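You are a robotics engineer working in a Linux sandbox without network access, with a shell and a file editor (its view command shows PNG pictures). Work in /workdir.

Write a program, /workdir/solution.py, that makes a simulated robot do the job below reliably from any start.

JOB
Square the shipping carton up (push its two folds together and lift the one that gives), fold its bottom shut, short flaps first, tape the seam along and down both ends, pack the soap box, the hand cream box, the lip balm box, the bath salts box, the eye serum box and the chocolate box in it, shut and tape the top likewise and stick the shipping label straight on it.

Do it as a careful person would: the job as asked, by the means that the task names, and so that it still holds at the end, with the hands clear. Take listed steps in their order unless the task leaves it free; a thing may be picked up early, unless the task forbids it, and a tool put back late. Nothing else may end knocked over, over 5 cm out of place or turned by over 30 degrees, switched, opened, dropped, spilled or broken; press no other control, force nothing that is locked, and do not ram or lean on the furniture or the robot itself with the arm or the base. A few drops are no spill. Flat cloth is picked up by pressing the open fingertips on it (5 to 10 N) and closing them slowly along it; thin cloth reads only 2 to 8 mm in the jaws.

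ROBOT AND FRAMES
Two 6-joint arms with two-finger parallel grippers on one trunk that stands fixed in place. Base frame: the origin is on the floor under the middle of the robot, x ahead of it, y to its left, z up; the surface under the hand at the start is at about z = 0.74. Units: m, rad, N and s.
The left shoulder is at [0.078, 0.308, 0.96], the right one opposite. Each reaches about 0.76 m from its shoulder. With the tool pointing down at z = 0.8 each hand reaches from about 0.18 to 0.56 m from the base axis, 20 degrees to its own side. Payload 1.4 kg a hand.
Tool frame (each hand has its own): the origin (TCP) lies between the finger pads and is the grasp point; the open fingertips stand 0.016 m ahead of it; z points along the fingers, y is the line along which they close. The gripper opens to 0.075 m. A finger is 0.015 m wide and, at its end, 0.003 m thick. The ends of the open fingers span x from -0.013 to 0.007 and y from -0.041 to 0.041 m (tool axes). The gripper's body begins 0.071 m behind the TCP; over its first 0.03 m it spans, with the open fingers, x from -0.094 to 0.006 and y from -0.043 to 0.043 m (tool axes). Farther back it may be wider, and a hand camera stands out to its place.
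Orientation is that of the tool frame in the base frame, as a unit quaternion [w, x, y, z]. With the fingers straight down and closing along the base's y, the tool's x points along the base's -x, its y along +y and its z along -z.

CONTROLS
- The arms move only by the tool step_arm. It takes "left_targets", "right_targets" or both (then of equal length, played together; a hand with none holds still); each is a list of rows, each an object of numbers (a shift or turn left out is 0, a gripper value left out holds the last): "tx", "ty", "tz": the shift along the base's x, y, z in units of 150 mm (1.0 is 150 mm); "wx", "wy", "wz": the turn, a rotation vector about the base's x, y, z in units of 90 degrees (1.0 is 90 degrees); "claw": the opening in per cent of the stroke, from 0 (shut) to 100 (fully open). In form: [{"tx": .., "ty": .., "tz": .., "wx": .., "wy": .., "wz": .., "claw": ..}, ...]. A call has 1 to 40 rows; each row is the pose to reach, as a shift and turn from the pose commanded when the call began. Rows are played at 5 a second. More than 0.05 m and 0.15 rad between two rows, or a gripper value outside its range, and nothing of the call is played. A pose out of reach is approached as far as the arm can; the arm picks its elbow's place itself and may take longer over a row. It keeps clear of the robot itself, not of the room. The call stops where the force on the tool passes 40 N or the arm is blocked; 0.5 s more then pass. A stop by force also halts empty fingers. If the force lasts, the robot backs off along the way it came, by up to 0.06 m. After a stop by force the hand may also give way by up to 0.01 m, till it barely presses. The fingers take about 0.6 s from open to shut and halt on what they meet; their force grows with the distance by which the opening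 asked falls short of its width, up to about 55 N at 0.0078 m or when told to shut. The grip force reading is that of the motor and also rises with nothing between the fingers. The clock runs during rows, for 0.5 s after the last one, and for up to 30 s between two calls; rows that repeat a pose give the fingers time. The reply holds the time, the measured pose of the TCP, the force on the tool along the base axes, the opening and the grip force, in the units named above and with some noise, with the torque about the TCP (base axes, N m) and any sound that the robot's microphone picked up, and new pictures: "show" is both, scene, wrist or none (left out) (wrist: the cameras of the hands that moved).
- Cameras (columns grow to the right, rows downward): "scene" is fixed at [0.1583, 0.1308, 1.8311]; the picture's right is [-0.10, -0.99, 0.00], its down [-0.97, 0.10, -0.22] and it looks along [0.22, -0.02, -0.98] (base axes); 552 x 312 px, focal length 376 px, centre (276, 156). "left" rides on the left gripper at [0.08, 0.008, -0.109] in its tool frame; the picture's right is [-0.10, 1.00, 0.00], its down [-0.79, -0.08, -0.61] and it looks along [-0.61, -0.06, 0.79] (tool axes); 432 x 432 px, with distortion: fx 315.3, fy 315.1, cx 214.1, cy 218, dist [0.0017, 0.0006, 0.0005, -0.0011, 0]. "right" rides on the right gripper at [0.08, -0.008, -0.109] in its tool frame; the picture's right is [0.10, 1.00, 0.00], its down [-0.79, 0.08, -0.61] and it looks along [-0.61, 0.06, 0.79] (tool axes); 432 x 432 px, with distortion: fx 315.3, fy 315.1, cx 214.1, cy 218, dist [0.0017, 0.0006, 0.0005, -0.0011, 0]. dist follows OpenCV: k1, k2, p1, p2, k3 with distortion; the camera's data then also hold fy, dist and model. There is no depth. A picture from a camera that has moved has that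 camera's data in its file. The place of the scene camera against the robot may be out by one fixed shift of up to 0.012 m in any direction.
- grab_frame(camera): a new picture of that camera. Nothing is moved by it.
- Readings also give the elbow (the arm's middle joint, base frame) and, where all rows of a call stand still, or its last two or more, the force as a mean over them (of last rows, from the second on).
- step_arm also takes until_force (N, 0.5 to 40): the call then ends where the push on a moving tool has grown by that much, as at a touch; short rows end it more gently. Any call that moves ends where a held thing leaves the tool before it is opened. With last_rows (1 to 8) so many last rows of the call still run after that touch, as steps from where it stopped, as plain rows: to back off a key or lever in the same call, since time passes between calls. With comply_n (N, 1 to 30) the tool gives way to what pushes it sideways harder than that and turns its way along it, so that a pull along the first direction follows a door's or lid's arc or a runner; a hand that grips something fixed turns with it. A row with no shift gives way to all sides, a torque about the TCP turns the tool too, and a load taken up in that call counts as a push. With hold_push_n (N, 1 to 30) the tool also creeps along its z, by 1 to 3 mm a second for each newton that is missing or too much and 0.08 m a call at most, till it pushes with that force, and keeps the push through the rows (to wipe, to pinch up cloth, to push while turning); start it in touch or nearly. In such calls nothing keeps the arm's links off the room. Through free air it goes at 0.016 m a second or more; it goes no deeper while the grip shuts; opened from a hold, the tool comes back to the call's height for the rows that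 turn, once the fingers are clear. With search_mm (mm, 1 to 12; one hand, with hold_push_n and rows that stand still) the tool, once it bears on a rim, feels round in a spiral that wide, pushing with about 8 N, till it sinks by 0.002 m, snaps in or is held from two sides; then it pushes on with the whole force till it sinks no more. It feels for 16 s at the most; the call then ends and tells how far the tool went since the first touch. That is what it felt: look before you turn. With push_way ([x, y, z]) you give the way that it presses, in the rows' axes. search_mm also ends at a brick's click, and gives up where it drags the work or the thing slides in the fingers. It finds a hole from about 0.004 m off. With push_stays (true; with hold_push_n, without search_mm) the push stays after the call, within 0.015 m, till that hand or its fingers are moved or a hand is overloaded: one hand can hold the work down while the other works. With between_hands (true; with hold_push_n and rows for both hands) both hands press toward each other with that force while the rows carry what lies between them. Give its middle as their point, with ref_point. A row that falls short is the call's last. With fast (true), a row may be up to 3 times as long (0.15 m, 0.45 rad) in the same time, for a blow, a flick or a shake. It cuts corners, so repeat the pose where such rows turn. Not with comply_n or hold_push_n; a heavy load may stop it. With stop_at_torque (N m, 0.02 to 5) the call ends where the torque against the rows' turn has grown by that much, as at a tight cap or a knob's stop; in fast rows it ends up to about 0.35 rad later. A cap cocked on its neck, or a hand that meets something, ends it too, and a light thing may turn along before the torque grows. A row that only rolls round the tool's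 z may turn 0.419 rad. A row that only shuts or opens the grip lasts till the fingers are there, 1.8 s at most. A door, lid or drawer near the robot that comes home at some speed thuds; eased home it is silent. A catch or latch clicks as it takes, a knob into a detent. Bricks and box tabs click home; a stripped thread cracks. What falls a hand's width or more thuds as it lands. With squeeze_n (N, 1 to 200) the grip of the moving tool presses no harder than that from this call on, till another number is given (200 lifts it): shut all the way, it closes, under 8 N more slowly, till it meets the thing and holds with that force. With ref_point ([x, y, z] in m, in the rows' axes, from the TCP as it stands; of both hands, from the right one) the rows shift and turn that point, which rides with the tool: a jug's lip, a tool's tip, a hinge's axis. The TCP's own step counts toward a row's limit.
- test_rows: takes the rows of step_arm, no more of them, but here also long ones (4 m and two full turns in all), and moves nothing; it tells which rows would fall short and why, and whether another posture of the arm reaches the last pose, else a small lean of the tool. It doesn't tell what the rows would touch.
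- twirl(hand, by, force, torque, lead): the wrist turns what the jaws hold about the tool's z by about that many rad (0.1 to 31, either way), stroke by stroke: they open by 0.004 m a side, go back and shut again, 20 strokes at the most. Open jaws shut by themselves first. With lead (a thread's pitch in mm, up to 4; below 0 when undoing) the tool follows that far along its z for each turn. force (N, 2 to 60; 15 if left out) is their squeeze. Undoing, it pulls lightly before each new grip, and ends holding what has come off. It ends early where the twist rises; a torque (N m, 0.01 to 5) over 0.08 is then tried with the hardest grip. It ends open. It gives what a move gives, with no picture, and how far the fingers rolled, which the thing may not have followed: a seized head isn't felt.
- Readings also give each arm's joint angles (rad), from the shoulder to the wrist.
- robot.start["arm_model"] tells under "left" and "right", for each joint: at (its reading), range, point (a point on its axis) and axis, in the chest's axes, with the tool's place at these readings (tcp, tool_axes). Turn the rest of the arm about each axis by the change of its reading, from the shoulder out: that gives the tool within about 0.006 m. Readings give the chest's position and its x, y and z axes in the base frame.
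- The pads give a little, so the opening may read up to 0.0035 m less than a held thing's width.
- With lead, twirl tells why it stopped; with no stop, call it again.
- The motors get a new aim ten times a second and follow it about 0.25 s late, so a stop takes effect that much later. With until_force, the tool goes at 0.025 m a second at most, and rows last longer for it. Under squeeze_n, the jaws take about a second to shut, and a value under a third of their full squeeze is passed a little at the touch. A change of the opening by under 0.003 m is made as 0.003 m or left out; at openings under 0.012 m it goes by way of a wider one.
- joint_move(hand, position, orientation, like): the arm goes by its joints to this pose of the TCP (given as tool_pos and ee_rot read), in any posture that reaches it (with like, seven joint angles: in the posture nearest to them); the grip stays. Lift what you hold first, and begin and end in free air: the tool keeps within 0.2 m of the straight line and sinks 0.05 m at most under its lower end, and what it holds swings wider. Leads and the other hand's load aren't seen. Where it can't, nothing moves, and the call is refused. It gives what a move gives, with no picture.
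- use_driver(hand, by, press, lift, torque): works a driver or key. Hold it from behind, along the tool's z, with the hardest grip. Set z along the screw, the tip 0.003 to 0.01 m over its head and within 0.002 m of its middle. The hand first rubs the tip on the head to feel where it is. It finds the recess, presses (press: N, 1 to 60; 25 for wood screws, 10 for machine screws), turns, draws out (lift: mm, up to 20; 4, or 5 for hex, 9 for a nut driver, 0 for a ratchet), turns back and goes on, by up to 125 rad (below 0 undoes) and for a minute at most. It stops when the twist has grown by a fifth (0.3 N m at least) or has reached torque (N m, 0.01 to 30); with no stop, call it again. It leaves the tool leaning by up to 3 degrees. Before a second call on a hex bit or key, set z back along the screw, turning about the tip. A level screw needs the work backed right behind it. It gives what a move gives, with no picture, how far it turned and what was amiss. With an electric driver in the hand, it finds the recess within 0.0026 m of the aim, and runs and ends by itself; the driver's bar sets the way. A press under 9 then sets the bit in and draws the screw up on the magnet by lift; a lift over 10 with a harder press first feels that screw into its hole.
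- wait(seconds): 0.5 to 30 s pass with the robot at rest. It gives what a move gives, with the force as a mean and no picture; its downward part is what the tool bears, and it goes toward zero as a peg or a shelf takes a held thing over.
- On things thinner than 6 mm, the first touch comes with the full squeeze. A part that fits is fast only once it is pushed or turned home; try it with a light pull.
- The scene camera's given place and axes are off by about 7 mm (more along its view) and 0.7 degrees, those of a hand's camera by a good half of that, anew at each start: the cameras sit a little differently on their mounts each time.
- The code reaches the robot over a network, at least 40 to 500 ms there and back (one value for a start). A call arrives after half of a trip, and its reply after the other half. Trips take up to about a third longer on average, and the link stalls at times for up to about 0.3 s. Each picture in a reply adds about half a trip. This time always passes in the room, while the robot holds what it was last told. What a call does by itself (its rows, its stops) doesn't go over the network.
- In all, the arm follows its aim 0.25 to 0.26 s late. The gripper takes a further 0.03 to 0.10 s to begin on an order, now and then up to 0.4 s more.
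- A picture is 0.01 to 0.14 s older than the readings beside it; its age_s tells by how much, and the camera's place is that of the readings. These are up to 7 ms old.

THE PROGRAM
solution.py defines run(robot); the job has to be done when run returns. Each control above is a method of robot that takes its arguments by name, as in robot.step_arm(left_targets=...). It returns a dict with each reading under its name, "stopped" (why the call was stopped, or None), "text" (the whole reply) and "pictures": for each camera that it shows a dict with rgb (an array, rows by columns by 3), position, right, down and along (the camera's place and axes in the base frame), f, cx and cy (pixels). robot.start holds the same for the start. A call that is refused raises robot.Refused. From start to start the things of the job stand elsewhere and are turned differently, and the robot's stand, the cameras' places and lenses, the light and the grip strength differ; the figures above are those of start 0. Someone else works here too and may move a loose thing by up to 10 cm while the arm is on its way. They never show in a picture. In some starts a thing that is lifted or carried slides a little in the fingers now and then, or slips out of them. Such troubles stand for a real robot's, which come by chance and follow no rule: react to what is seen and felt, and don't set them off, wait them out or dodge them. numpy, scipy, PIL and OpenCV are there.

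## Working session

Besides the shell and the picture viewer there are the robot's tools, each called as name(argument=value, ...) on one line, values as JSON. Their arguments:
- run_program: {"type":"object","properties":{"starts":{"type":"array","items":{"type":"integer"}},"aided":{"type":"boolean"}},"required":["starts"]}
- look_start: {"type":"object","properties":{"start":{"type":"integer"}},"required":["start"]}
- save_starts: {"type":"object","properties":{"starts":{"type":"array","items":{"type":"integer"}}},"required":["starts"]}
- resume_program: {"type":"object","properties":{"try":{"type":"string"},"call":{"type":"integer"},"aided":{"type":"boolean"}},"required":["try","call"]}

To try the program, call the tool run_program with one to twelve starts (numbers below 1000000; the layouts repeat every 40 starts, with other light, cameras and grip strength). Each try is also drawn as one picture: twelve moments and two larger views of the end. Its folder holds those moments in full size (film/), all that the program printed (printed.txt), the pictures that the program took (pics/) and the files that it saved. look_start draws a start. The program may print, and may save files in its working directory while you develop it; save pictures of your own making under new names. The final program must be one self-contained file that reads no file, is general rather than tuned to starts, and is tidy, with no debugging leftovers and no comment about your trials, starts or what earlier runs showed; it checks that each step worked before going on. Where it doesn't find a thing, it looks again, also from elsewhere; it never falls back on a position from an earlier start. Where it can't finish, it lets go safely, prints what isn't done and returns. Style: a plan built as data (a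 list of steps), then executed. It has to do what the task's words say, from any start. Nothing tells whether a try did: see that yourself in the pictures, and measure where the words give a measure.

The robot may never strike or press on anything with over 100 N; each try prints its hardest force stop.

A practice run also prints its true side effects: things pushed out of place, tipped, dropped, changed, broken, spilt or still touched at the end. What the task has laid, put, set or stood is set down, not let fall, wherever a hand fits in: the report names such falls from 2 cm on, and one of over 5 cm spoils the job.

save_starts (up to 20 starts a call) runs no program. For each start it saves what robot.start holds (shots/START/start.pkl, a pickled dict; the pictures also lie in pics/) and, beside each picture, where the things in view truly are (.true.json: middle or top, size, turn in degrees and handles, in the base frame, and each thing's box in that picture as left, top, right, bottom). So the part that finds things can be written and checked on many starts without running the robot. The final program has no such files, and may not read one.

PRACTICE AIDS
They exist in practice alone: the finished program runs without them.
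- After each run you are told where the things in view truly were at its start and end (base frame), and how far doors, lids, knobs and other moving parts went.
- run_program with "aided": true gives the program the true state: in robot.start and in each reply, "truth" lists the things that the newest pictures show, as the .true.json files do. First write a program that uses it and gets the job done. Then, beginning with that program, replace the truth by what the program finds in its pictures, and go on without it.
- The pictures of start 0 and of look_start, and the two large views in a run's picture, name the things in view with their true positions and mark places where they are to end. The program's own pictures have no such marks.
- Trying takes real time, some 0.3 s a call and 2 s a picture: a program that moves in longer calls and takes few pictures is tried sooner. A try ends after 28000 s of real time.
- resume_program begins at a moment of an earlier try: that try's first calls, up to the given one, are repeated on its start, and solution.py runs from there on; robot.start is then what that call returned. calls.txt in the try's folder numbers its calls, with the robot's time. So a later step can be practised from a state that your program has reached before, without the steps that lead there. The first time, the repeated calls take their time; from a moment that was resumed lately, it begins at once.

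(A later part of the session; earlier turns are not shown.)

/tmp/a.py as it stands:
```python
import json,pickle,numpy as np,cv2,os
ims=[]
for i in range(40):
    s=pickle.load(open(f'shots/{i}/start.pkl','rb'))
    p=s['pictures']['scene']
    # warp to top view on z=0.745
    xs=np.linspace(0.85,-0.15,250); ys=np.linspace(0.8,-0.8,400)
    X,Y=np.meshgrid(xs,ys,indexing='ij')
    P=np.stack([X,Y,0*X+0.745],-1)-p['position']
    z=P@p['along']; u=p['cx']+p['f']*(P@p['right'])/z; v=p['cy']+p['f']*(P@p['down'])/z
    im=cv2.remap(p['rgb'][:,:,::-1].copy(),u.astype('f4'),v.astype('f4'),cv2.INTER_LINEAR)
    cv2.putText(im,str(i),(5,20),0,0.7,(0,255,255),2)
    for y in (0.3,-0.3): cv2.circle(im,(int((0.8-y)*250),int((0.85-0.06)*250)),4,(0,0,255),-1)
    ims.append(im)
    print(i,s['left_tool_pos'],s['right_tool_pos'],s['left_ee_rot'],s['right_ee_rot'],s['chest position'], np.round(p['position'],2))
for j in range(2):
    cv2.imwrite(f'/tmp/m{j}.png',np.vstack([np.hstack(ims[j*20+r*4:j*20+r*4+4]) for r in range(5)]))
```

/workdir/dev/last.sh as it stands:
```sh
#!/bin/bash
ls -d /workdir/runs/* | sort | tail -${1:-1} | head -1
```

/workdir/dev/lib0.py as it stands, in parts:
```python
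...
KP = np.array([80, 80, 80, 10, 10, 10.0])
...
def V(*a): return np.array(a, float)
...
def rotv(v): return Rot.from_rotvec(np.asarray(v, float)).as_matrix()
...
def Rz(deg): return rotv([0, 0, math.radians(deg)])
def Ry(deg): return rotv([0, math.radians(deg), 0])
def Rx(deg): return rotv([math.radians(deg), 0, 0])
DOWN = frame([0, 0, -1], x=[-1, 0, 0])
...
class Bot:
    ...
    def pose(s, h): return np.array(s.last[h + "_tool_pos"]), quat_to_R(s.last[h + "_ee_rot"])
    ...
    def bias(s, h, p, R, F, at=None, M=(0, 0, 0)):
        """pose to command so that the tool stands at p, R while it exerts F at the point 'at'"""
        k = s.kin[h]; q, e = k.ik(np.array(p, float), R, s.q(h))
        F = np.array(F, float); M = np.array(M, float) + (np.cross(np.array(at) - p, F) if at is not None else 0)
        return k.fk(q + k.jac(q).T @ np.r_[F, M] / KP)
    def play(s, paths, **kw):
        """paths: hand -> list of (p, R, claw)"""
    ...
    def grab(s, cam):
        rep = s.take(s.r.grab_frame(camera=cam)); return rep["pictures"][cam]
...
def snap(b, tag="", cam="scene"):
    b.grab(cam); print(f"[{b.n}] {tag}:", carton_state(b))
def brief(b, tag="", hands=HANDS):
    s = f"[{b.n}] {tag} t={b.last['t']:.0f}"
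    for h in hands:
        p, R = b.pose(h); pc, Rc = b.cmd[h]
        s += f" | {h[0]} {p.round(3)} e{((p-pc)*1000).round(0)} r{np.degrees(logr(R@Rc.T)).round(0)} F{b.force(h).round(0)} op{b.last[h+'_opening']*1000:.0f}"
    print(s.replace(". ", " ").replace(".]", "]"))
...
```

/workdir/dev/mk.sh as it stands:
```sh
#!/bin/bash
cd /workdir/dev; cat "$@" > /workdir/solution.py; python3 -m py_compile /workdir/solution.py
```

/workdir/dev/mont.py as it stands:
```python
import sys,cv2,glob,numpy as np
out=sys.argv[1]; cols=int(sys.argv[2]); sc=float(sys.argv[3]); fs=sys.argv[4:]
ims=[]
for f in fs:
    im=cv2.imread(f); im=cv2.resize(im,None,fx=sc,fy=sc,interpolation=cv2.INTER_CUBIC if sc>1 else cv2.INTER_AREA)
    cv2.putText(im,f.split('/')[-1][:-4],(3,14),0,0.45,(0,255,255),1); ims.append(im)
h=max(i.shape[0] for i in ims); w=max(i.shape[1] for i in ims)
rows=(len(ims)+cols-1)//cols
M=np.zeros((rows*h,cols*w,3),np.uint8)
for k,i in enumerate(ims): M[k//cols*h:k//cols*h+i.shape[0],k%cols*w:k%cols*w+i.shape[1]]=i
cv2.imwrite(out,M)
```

View /tmp/m.png

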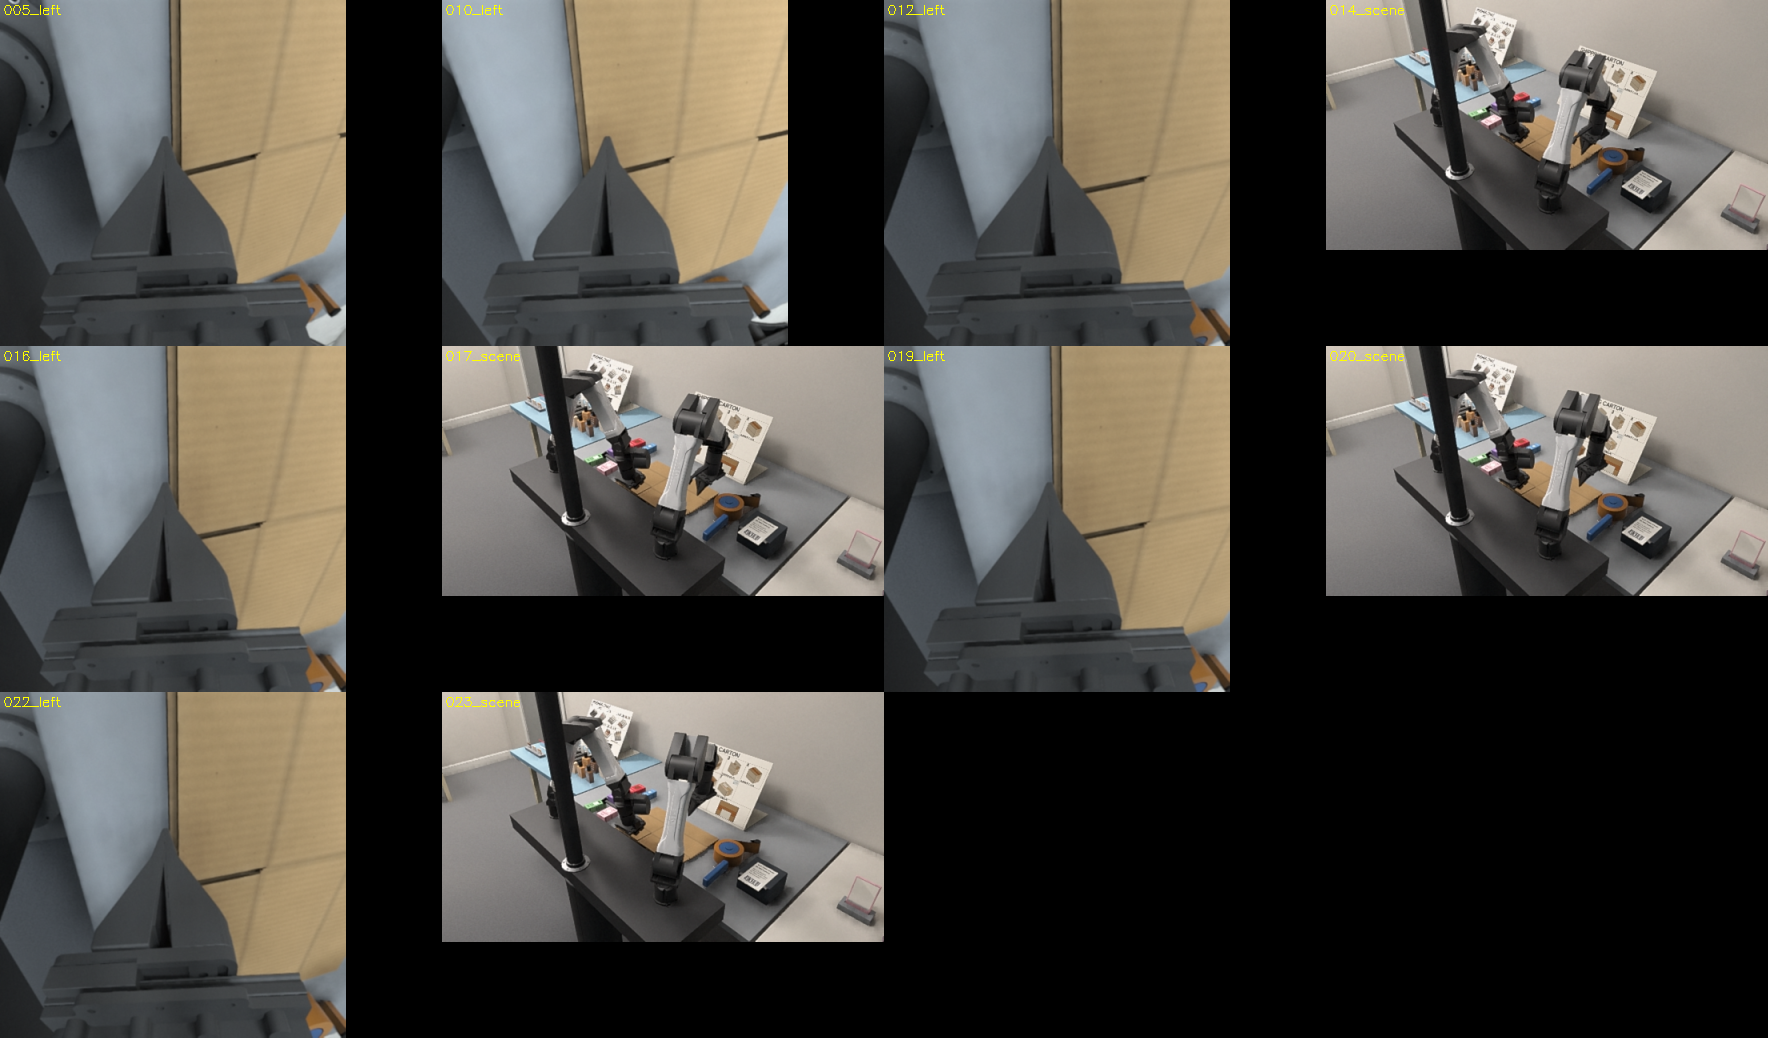

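```bash
cd /workdir
ls runs/011_start19/pics | head -20; cd dev; cat > pe.py <<'E'
import json,pickle
from lib0 import *
from scipy.optimize import least_squares
def corners(t):
    s=t['size']; y=math.radians(t['yaw']); c=np.array(t['centre'])
    d=(s[0],s[2],s[1]) if t['tilt']==90 else s
    return np.array([c+rotv([0,0,y])@(V(a,b,e)*d/2) for a in(-1,1) for b in(-1,1) for e in(-1,1)])
for i in range(40):
    s=pickle.load(open(f'../shots/{i}/start.pkl','rb')); p=s['pictures']['left']
    T=[t for t in json.load(open(f'../shots/{i}/pics/000_left.true.json'))['things'] if t['name'].endswith('box') and 'box' in t and min(t['box'])>2 and max(t['box'])<429]
    if len(T)<4: continue
    C=np.stack([p['right'],p['down'],p['along']],1); tcp=np.array(s['left_tool_pos'])
    def res(x):
        R=rotv(x[:3]); pos=tcp+R@(p['position']-tcp)+x[3:]; r=[]
        for t in T:
            P=(corners(t)-pos)@(R@C); u=P[:,0]/P[:,2]*p['f']+p['cx']; v=P[:,1]/P[:,2]*p['fy']+p['cy']
            r+=list(V(u.min(),v.min(),u.max(),v.max())-t['box'])
        return np.array(r)
    o=least_squares(res,np.zeros(6),loss='soft_l1')
    print(i,len(T),np.degrees(o.x[:3]).round(1),(o.x[3:]*1000).round(1),round(np.std(o.fun),2),p['f'],p['cx'],p['cy'],p['dist'])
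E
python3 pe.py
```

```text
000_left.json
000_left.png
000_right.json
000_right.png
000_scene.json
000_scene.png
005_left.json
005_left.png
010_left.json
010_left.png
012_left.json
012_left.png
014_scene.json
014_scene.png
016_left.json
016_left.png
017_scene.json
017_scene.png
019_left.json
019_left.png
0 6 [-1.2  0.3  0.3] [ 0.1 -2.5 -2.9] 3.22 315.3 214.1 218.0 [ 0.0017  0.0006  0.0005 -0.0011  0.    ]
1 5 [-1.   4.5  2.5] [-0.8 -0.4 -0.6] 0.57 315.3 214.1 218.0 [ 0.0017  0.0006  0.0005 -0.0011  0.    ]
2 4 [ 0.3  2.1 -0.5] [-1.9 -2.4  1.6] 0.47 315.3 214.1 218.0 [ 0.0017  0.0006  0.0005 -0.0011  0.    ]
3 6 [ 0.2  1.2 -2.7] [ 1.   0.7 -5.1] 7.42 315.3 214.1 218.0 [ 0.0017  0.0006  0.0005 -0.0011  0.    ]
4 4 [ 0.5  0.3 -0.1] [-6.2 -1.4  9.2] 0.46 315.3 214.1 218.0 [ 0.0017  0.0006  0.0005 -0.0011  0.    ]
6 5 [-2.5 -3.1 -1.4] [-1.2  1.6  1.4] 3.54 315.3 214.1 218.0 [ 0.0017  0.0006  0.0005 -0.0011  0.    ]
7 6 [ 1.4  0.8 -1.9] [1.2 6.7 5.6] 8.35 315.3 214.1 218.0 [ 0.0017  0.0006  0.0005 -0.0011  0.    ]
8 6 [ 0.9 -2.9  1.5] [-4.4  0.7  1. ] 7.46 315.3 214.1 218.0 [ 0.0017  0.0006  0.0005 -0.0011  0.    ]
9 6 [-1.4  1.6  1.1] [3.1 2.8 9.1] 10.47 315.3 214.1 218.0 [ 0.0017  0.0006  0.0005 -0.0011  0.    ]
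11 4 [ 0.6 -1.1  1.8] [-3.2 -8.3  3.7] 1.77 315.3 214.1 218.0 [ 0.0017  0.0006  0.0005 -0.0011  0.    ]
12 6 [-0.4 -4.5  1.4] [3.6 1.5 3.2] 7.96 315.3 214.1 218.0 [ 0.0017  0.0006  0.0005 -0.0011  0.    ]
13 6 [ 0.9  1.5 -1.4] [-0.1  0.2  5.8] 0.75 315.3 214.1 218.0 [ 0.0017  0.0006  0.0005 -0.0011  0.    ]
14 6 [0.6 3.2 4.6] [ 6.   2.5 -9.6] 0.49 315.3 214.1 218.0 [ 0.0017  0.0006  0.0005 -0.0011  0.    ]
15 4 [3.2 1.5 2.2] [-1.6 -2.4  0.9] 9.4 315.3 214.1 218.0 [ 0.0017  0.0006  0.0005 -0.0011  0.    ]
18 5 [-1.1 -4.7  2.2] [6.5 3.1 0.5] 5.77 315.3 214.1 218.0 [ 0.0017  0.0006  0.0005 -0.0011  0.    ]
19 6 [-2.5  2.6  6.5] [ 3.  -1.9  6.1] 0.34 315.3 214.1 218.0 [ 0.0017  0.0006  0.0005 -0.0011  0.    ]
20 4 [-2.3 -3.1  2. ] [ -1.7  -4.  -10.8] 1.96 315.3 214.1 218.0 [ 0.0017  0.0006  0.0005 -0.0011  0.    ]
21 6 [-1.9  1.3 -1.1] [-13.    7.8   9.9] 5.79 315.3 214.1 218.0 [ 0.0017  0.0006  0.0005 -0.0011  0.    ]
22 4 [ 1.7 -0.2 -1.2] [-1.7 -4.   5.4] 3.24 315.3 214.1 218.0 [ 0.0017  0.0006  0.0005 -0.0011  0.    ]
23 6 [-1.1 -1.3  1.5] [ 6.2  2.7 -1.6] 2.3 315.3 214.1 218.0 [ 0.0017  0.0006  0.0005 -0.0011  0.    ]
24 4 [-1.  -5.9 -1.5] [-0.8  8.8  3.8] 1.63 315.3 214.1 218.0 [ 0.0017  0.0006  0.0005 -0.0011  0.    ]
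25 5 [ 1.5  3.4 -3.5] [-3.9 -1.9  4.6] 4.94 315.3 214.1 218.0 [ 0.0017  0.0006  0.0005 -0.0011  0.    ]
26 6 [ 1.  -3.1 -2.3] [ 1.5 16.7 -7. ] 0.47 315.3 214.1 218.0 [ 0.0017  0.0006  0.0005 -0.0011  0.    ]
27 6 [3.  1.7 1.4] [ 3.5  2.3 10. ] 5.38 315.3 214.1 218.0 [ 0.0017  0.0006  0.0005 -0.0011  0.    ]
28 6 [-0.9  1.5  3.5] [ -2.8 -10.6  -1.8] 7.01 315.3 214.1 218.0 [ 0.0017  0.0006  0.0005 -0.0011  0.    ]
29 6 [2.6 0.9 1.8] [5.  0.2 2.4] 7.31 315.3 214.1 218.0 [ 0.0017  0.0006  0.0005 -0.0011  0.    ]
30 6 [-0.3  0.6 -0.3] [ 5.  -0.1  6.4] 7.87 315.3 214.1 218.0 [ 0.0017  0.0006  0.0005 -0.0011  0.    ]
31 4 [-0.  -1.1 -0.9] [4.7 5.9 1.1] 2.44 315.3 214.1 218.0 [ 0.0017  0.0006  0.0005 -0.0011  0.    ]
32 5 [-0.4 -4.2 -0.7] [-5.   5.8 11.9] 13.05 315.3 214.1 218.0 [ 0.0017  0.0006  0.0005 -0.0011  0.    ]
33 6 [0.8 4.7 2.2] [ 7.4 -2.8  6.7] 4.63 315.3 214.1 218.0 [ 0.0017  0.0006  0.0005 -0.0011  0.    ]
34 4 [ 0.9 -0.6 -2.8] [ 0.6  2.4 -0.9] 1.42 315.3 214.1 218.0 [ 0.0017  0.0006  0.0005 -0.0011  0.    ]
35 4 [ 1.2 -1.1 -4.6] [ 3.8 -3.6 -0.8] 0.43 315.3 214.1 218.0 [ 0.0017  0.0006  0.0005 -0.0011  0.    ]
36 6 [ 4.3 -3.4 -3.7] [-14.   21.8   5.9] 3.56 315.3 214.1 218.0 [ 0.0017  0.0006  0.0005 -0.0011  0.    ]
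37 4 [-3.  -1.2  1.9] [ 8.  -4.8 -1.3] 4.78 315.3 214.1 218.0 [ 0.0017  0.0006  0.0005 -0.0011  0.    ]
38 6 [-1.2 -1.5 -0.2] [-3.9  5.7  2. ] 1.69 315.3 214.1 218.0 [ 0.0017  0.0006  0.0005 -0.0011  0.    ]
```

```bash
cd /workdir/dev && cat >> lib0.py <<'E'
class Finger:
    """a hand used as a pusher: tip = point in tool frame"""
    def __init__(s, b, h, R, T=(0, 0, 0.016)): s.b, s.h, s.R, s.T = b, h, R, np.array(T, float)
    def __call__(s, tip, F=(0, 0, 0), R=None):
        R = s.R if R is None else R
        return s.b.bias(s.h, np.array(tip, float) - R @ s.T, R, F, tip)
    def at(s):
        p, R = s.b.pose(s.h); return p + R @ s.T
    def go(s, *tips, F=(0, 0, 0), step=0.03, **k): return s.b.go(step=step, **{s.h: [s(t, F) for t in tips]}, **k)
E
cat > e4.py <<'E'
def run(robot):
    b = Bot(robot)
    cx, cy = 0.485, 0.11; xe = cx - 0.123
    L = Finger(b, 'left', Ry(-30) @ Rz(-90) @ DOWN); R = Finger(b, 'right', Ry(-20) @ Rx(5) @ DOWN)
    b.go(right=R([cx, cy - 0.272, 0.85]), left=L([0.33, 0.2, 0.90]), claw=0)
    L.go([xe - 0.02, 0.09, 0.80])
    b.go(left=L([xe - 0.02, 0.09, 0.728]), right=R([cx, cy - 0.272, 0.728]), step=0.015); brief(b, 'touch'); b.grab('left'); b.grab('right')
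    zl = L.at()[2]; zr = R.at()[2]; print(zl, zr)
    L.go([xe - 0.02, 0.09, zl + 0.010], [xe + 0.012, 0.09, zl + 0.008], step=0.004); brief(b); snap(b, '', 'left')
    L.go([xe + 0.010, 0.09, zl + 0.003], F=(0, 0, -8), step=0.004); brief(b); snap(b, '', 'left')
    R.go([cx, cy - 0.264, zr + 0.001], F=(0, 3, 0), step=0.005); brief(b); snap(b)
    for th0, th1 in ((0, 10), (10, 25), (25, 50)):
        path = []
        for th in np.linspace(th0, th1, 9)[1:]:
            t = math.radians(th)
            path.append((*R([cx, cy - 0.114 - 0.15 * math.cos(t), zr + 0.15 * math.sin(t)], (0, 3 * math.cos(t), 0)), None))
        b.play({'right': path}); brief(b, th1); snap(b, '', 'left'); snap(b)
E
./mk.sh lib0.py e4.py
```

```text
(no output)
```

run_program(starts=[13], aided=true)

```text
start 13: the program ran to its end; ended at 24 s after 20 calls; force stops 0; side effects: order box front bottom is still touched; picture: runs/012_start13/film.png
truly, at the start (base frame, m): shipping carton middle [0.485, 0.11, 0.742], turned -90.0 degrees; soap box middle [0.39, 0.31, 0.754], turned -86.0 degrees; shipping carton inside top [0.443, 0.11, 0.818], turned -90.0 degrees; hand cream box middle [0.39, 0.405, 0.755], turned -95.0 degrees; lip balm box middle [0.512, 0.31, 0.752], turned -93.0 degrees; bath salts box middle [0.512, 0.405, 0.756], turned -84.0 degrees; eye serum box middle [0.634, 0.31, 0.756], turned -88.0 degrees; chocolate box middle [0.634, 0.405, 0.751], turned -94.0 degrees; shipping label middle [0.47, -0.41, 0.815], turned -90.0 degrees; shipping carton back bottom flap middle [0.399, -0.04, 0.751], turned to 0.0 degrees (shut 90.0, open 0.0); shipping carton front bottom flap middle [0.399, 0.11, 0.742], turned to 0.0 degrees (shut 90.0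, open 0.0); shipping carton left bottom flap middle [0.403, 0.145, 0.748], turned to 0.0 degrees (shut 90.0, open 0.0); shipping carton back wall middle [0.485, -0.04, 0.751], turned to 178.0 degrees (shut 90.0, open 0.0); shipping carton left wall middle [0.485, 0.145, 0.748], turned to 2.0 degrees (shut 90.0, open 0.0); shipping carton back top flap middle [0.571, -0.04, 0.751], turned to 0.0 degrees (shut 90.0, open 0.0); shipping carton front top flap middle [0.571, 0.11, 0.742], turned to 0.0 degrees (shut 90.0, open 0.0)
truly, at the end (base frame, m): shipping carton middle [0.496, 0.108, 0.742], turned -92.0 degrees; soap box middle [0.39, 0.31, 0.754], turned -86.0 degrees; hand cream box middle [0.39, 0.405, 0.755], turned -95.0 degrees; lip balm box middle [0.512, 0.31, 0.752], turned -93.0 degrees; bath salts box middle [0.512, 0.405, 0.756], turned -84.0 degrees; eye serum box middle [0.634, 0.31, 0.756], turned -88.0 degrees; chocolate box middle [0.634, 0.405, 0.751], turned -94.0 degrees; shipping label middle [0.47, -0.41, 0.815], turned -90.0 degrees; shipping carton front bottom flap middle [0.409, 0.111, 0.742], turned to -0.1 degrees (shut 90.0, open 0.0); shipping carton left bottom flap middle [0.414, 0.146, 0.748], turned to -0.1 degrees (shut 90.0, open 0.0); shipping carton back wall middle [0.491, -0.041, 0.751], turned to 178.0 degrees (shut 90.0, open 0.0); shipping carton left wall middle [0.497, 0.143, 0.748], turned to 2.0 degrees (shut 90.0, open 0.0); shipping carton back bottom flap middle [0.405, -0.039, 0.751], turned to 0.0 degrees (shut 90.0, open 0.0); shipping carton back top flap middle [0.577, -0.044, 0.751], turned to 0.0 degrees (shut 90.0, open 0.0); blue tape gun middle [0.509, -0.253, 0.769], turned 5.0 degrees; shipping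 carton front top flap middle [0.582, 0.106, 0.742], turned to 0.0 degrees (shut 90.0, open 0.0)
truly, parts that move: shipping carton back bottom flap turns from 90 (shut) to 0 (open) degrees: 0 at the start, 0 to 0 on the way, 0 at the end; shipping carton front bottom flap turns from 90 (shut) to 0 (open) degrees: 0 at the start, -0.1 to 0 on the way, -0.1 at the end; shipping carton left bottom flap turns from 90 (shut) to 0 (open) degrees: 0 at the start, -0.1 to 0 on the way, -0.1 at the end; shipping carton back wall turns from 90 (shut) to 0 (open) degrees: 178 at the start, 177.7 to 178 on the way, 178 at the end; shipping carton left wall turns from 90 (shut) to 0 (open) degrees: 2 at the start, 2 to 2.3 on the way, 2 at the end; shipping carton back top flap turns from 90 (shut) to 0 (open) degrees: 0 at the start, 0 to 0 on the way, 0 at the end; shipping carton front top flap turns from 90 (shut) to 0 (open) degrees: 0 at the start, 0 to 0 on the way, 0 at the end; shipping carton right wall turns from 90 (shut) to 0 (open) degrees: 2 at the start, 2 to 2.3 on the way, 2 at the end
[3] touch t=7 | l [0.335 0.09  0.755] e[ 1 -0 14] r[ 1 -1  0] F[-4 -0 10] op0 | r [ 0.481 -0.163  0.759] e[ 2  0 16] r[-0 -1  0] F[-4 -1 11] op0
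0.7416863472013546 0.7440815891089207
[6]  t=11 | l [0.362 0.091 0.763] e[-4  1 -1] r[0 0 0] F[-2  0  0] op0 | r [ 0.481 -0.163  0.759] e[ 1  0 16] r[-0 -1  0] F[-4 -0  9] op0
[7] : C[0.496, 0.108, 0.742] yaw -92.0 tilt 0 Bb=0 Bt=0 Bw=178 Fb=0 Lb=-0 Lw=2 Rb=-0 Rw=2
[8]  t=14 | l [0.359 0.091 0.758] e[ 19 -10  22] r[-1 -5  0] F[-2  0  9] op0 | r [ 0.481 -0.163  0.759] e[ 1  0 16] r[-0 -1  0] F[-3 -0 10] op0
[9] : C[0.496, 0.108, 0.742] yaw -92.0 tilt 0 Bb=0 Bt=0 Bw=178 Fb=-0 Lb=-0 Lw=2 Rb=-0 Rw=2
[10]  t=16 | l [0.359 0.091 0.758] e[ 19 -10  22] r[-1 -5  0] F[-1  1  9] op0 | r [ 0.48  -0.147  0.763] e[-2 -9 -1] r[-2  0 -1] F[-2 -2 -0] op0
[11] : C[0.496, 0.108, 0.742] yaw -92.0 tilt 0 Bb=0 Bw=178 Fb=-0 Lb=-0 Rb=-0 Rw=2
[12] 10 t=18 | l [0.359 0.091 0.758] e[ 19 -10  22] r[-1 -5  0] F[-1  0  9] op0 | r [ 0.479 -0.139  0.785] e[-2 -4 -4] r[-1  0 -0] F[-0  0 -1] op0
[13] : C[0.496, 0.108, 0.742] yaw -92.0 tilt 0 Bb=0 Bw=178 Fb=-0 Lb=-0 Rb=-0 Rw=2
[14] : C[0.496, 0.108, 0.742] yaw -92.0 tilt 0 Bb=0 Bw=178 Fb=-0 Lb=-0 Rb=-0 Rw=2
[15] 25 t=21 | l [0.359 0.091 0.758] e[ 19 -10  22] r[-1 -5  0] F[-0  0  8] op0 | r [ 0.478 -0.128  0.823] e[-3 -2 -3] r[0 0 0] F[ 0  0 -1] op0
[16] : C[0.496, 0.108, 0.742] yaw -92.0 tilt 0 Bb=0 Bw=178 Fb=-0 Lb=-0 Rb=-0 Rw=2
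[17] : C[0.496, 0.108, 0.742] yaw -92.0 tilt 0 Bb=0 Bw=178 Fb=-0 Lb=-0 Rb=-0 Rw=2
[18] 50 t=23 | l [0.359 0.091 0.758] e[ 19 -10  22] r[-1 -5  0] F[-1 -1  9] op0 | r [ 0.482 -0.09   0.879] e[2 0 2] r[ 0 -0  0] F[-4 -1 -1] op0
[19] : C[0.496, 0.108, 0.742] yaw -92.0 tilt 0 Bb=0 Bw=178 Fb=-0 Lb=-0 Lw=2 Rb=-0 Rw=2
[20] : C[0.496, 0.108, 0.742] yaw -92.0 tilt 0 Bb=0 Bt=0 Bw=178 Fb=-0 Lb=-0 Lw=2 Rb=-0 Rw=2
```

```bash
cd /workdir; R=$(dev/last.sh); echo $R; python3 dev/mont.py /tmp/m.png 4 0.7 $(ls $R/pics/*.png | tail -n +4 )
```

```text
/workdir/runs/012_start13
```

View /tmp/m.png

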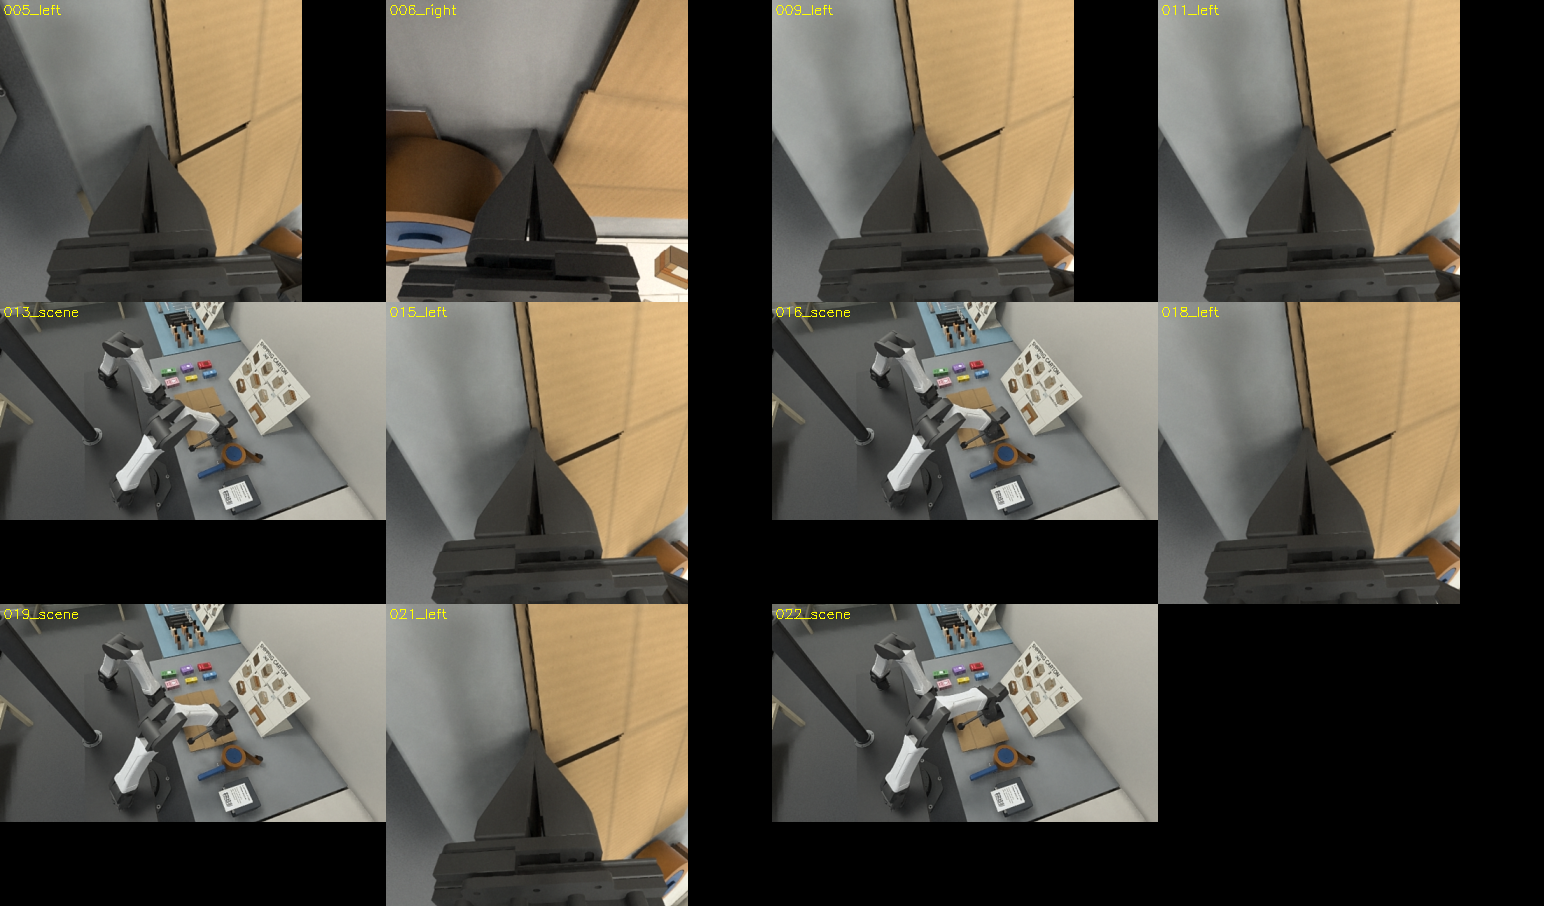

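```bash
cd /workdir/dev && cat > e4.py <<'E'
def run(robot):
    b = Bot(robot)
    cx, cy = 0.485, 0.11
    L = Finger(b, 'left', Ry(-20) @ Rx(10) @ DOWN); R = Finger(b, 'right', Ry(-20) @ Rx(8) @ DOWN)
    b.go(right=R([cx, cy - 0.272, 0.85]), left=L([cx, cy + 0.155, 0.85]), claw=0)
    b.go(left=L([cx, cy + 0.155, 0.735]), right=R([cx, cy - 0.272, 0.735]), step=0.015); brief(b, 'touch')
    zl = L.at()[2]; zr = R.at()[2]
    R.go([cx, cy - 0.225, zr + 0.001], step=0.005)
    R.R = Ry(-20) @ Rx(30) @ DOWN
    R.go([cx, cy - 0.235, zr + 0.001], step=0.005); cy += 0.035
    for F in (5, 15):
        b.go(left=L([cx, cy + 0.116, zl], (0, -F, -1)), right=R([cx, cy - 0.264, zr], (0, F, 0)), step=0.008); brief(b, F); snap(b, F, 'right')
    b.grab('left')
    for dz, F in ((0.02, 15), (0.02, 22), (0.05, 22), (0.09, 22)):
        b.go(left=L([cx, cy + 0.116, zl], (0, -F, -1-F*dz/0.37)), right=R([cx, cy - 0.264+dz*dz/0.74, zr + dz], (0, F, -F*dz/0.37)), step=0.005); brief(b, F); snap(b, F, 'right')
    snap(b)
E
./mk.sh lib0.py e4.py
```

```text
(no output)
```

run_program(starts=[13], aided=true)

```text
start 13: the program ran to its end; ended at 21 s after 18 calls; force stops 0; side effects: order box left is still touched; picture: runs/013_start13/film.png
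truly, at the start (base frame, m): shipping carton middle [0.485, 0.11, 0.742], turned -90.0 degrees; soap box middle [0.39, 0.31, 0.754], turned -86.0 degrees; shipping carton inside top [0.443, 0.11, 0.818], turned -90.0 degrees; hand cream box middle [0.39, 0.405, 0.755], turned -95.0 degrees; lip balm box middle [0.512, 0.31, 0.752], turned -93.0 degrees; bath salts box middle [0.512, 0.405, 0.756], turned -84.0 degrees; eye serum box middle [0.634, 0.31, 0.756], turned -88.0 degrees; chocolate box middle [0.634, 0.405, 0.751], turned -94.0 degrees; shipping label middle [0.47, -0.41, 0.815], turned -90.0 degrees; shipping carton back bottom flap middle [0.399, -0.04, 0.751], turned to 0.0 degrees (shut 90.0, open 0.0); shipping carton front bottom flap middle [0.399, 0.11, 0.742], turned to 0.0 degrees (shut 90.0, open 0.0); shipping carton left bottom flap middle [0.403, 0.145, 0.748], turned to 0.0 degrees (shut 90.0, open 0.0); shipping carton back wall middle [0.485, -0.04, 0.751], turned to 178.0 degrees (shut 90.0, open 0.0); shipping carton left wall middle [0.485, 0.145, 0.748], turned to 2.0 degrees (shut 90.0, open 0.0); shipping carton back top flap middle [0.571, -0.04, 0.751], turned to 0.0 degrees (shut 90.0, open 0.0); shipping carton front top flap middle [0.571, 0.11, 0.742], turned to 0.0 degrees (shut 90.0, open 0.0)
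truly, at the end (base frame, m): shipping carton middle [0.479, 0.032, 0.742], turned -84.0 degrees; soap box middle [0.39, 0.31, 0.754], turned -86.0 degrees; shipping carton inside top [0.438, 0.027, 0.819], turned -84.0 degrees; hand cream box middle [0.39, 0.405, 0.755], turned -95.0 degrees; lip balm box middle [0.512, 0.31, 0.752], turned -93.0 degrees; bath salts box middle [0.512, 0.405, 0.756], turned -84.0 degrees; eye serum box middle [0.634, 0.31, 0.756], turned -88.0 degrees; chocolate box middle [0.634, 0.405, 0.751], turned -94.0 degrees; shipping label middle [0.47, -0.41, 0.815], turned -90.0 degrees; shipping carton left wall middle [0.476, 0.067, 0.748], turned to 2.0 degrees (shut 90.0, open 0.0); shipping carton left top flap middle [0.558, 0.075, 0.748], turned to 0.0 degrees (shut 90.0, open 0.0); shipping carton left bottom flap middle [0.394, 0.058, 0.748], turned to 0.0 degrees (shut 90.0, open 0.0); shipping carton back wall middle [0.494, -0.117, 0.751], turned to 178.0 degrees (shut 90.0, open 0.0); shipping carton front top flap middle [0.565, 0.04, 0.742], turned to 0.0 degrees (shut 90.0, open 0.0); shipping carton front bottom flap middle [0.394, 0.023, 0.742], turned to 0.0 degrees (shut 90.0, open 0.0); shipping carton back bottom flap middle [0.408, -0.126, 0.751], turned to 0.0 degrees (shut 90.0, open 0.0)
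truly, parts that move: shipping carton back bottom flap turns from 90 (shut) to 0 (open) degrees: 0 at the start, 0 to 0 on the way, 0 at the end; shipping carton front bottom flap turns from 90 (shut) to 0 (open) degrees: 0 at the start, 0 to 0 on the way, 0 at the end; shipping carton left bottom flap turns from 90 (shut) to 0 (open) degrees: 0 at the start, 0 to 0 on the way, 0 at the end; shipping carton back wall turns from 90 (shut) to 0 (open) degrees: 178 at the start, 178 to 178 on the way, 178 at the end; shipping carton left wall turns from 90 (shut) to 0 (open) degrees: 2 at the start, 2 to 2 on the way, 2 at the end; shipping carton back top flap turns from 90 (shut) to 0 (open) degrees: 0 at the start, 0 to 0 on the way, 0 at the end; shipping carton front top flap turns from 90 (shut) to 0 (open) degrees: 0 at the start, 0 to 0 on the way, 0 at the end; shipping carton left top flap turns from 90 (shut) to 0 (open) degrees: 0 at the start, 0 to 0 on the way, 0 at the end
[2] touch t=5 | l [0.481 0.261 0.758] e[ 1 -1  8] r[-0 -0 -0] F[-3  0  5] op0 | r [ 0.48  -0.164  0.76 ] e[ 1  0 10] r[-0 -0 -0] F[-4  0  6] op0
[5] 5 t=10 | l [0.48  0.255 0.758] e[ 0 25  3] r[5 0 2] F[-2  6  1] op0 | r [ 0.478 -0.113  0.766] e[ 0 -9 -2] r[-2 -0 -1] F[-0 -4 -0] op0
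[6] 5: C[0.483, 0.149, 0.742] yaw -89.0 tilt 0 Bw=178 Lb=0 Lt=0 Lw=2 Rb=-0 Rw=2
[7] 15 t=13 | l [0.48  0.25  0.759] e[-3 77 -3] r[15  1  6] F[ 5 14  1] op0 | r [ 0.478 -0.11   0.767] e[ 11 -51 -24] r[-10   0  -7] F[ -0 -11   0] op0
[8] 15: C[0.483, 0.149, 0.742] yaw -89.0 tilt 0 Bw=178 Lb=0 Lt=0 Lw=2 Rb=-0 Rw=2
[10] 15 t=14 | l [0.48  0.217 0.759] e[-1 44 -0] r[9 0 3] F[-0  6  0] op0 | r [ 0.459 -0.064  0.799] e[-6 -4 -8] r[-2  1  0] F[-0  0 -1] op0
[11] 15: C[0.483, 0.109, 0.742] yaw -89.0 tilt 0 Bb=0 Bt=0 Bw=178 Fb=0 Lb=0 Lt=0 Lw=2 Rt=-0
[12] 22 t=17 | l [0.477 0.145 0.766] e[ 0 10 -0] r[2 0 1] F[-4  2  0] op0 | r [ 0.454 -0.036  0.821] e[ 1 -3 -2] r[-0  0 -0] F[-2  0 -0] op0
[13] 22: C[0.48, 0.034, 0.742] yaw -85.0 tilt 0 Bb=0 Bw=178 Fb=0 Ft=0 Lb=0 Lt=0 Lw=2
[14] 22 t=18 | l [0.474 0.144 0.764] e[3 8 3] r[ 2 -1  1] F[-0  2  1] op0 | r [ 0.448 -0.035  0.839] e[-1 -2 -5] r[0 1 0] F[-0 -0 -0] op0
[15] 22: C[0.48, 0.033, 0.742] yaw -84.0 tilt 0 Bb=0 Bw=178 Fb=0 Ft=0 Lb=0 Lt=0 Lw=2
[16] 22 t=21 | l [0.471 0.143 0.76 ] e[7 7 6] r[ 1 -1  1] F[1 0 2] op0 | r [ 0.444 -0.032  0.868] e[-0 -2 -4] r[-0  0 -0] F[ 0  0 -1] op0
[17] 22: C[0.479, 0.032, 0.742] yaw -84.0 tilt 0 Bb=0 Bw=178 Fb=0 Ft=0 Lb=0 Lt=0 Lw=2
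[18] : C[0.479, 0.032, 0.742] yaw -84.0 tilt 0 Bb=0 Bw=178 Fb=0 Ft=0 Lb=0 Lt=0 Lw=2
```

```bash
cd /workdir; R=$(dev/last.sh); echo $R; python3 dev/mont.py /tmp/m.png 4 0.8 $(ls $R/pics/*.png | tail -n +4 )
```

```text
/workdir/runs/013_start13
```

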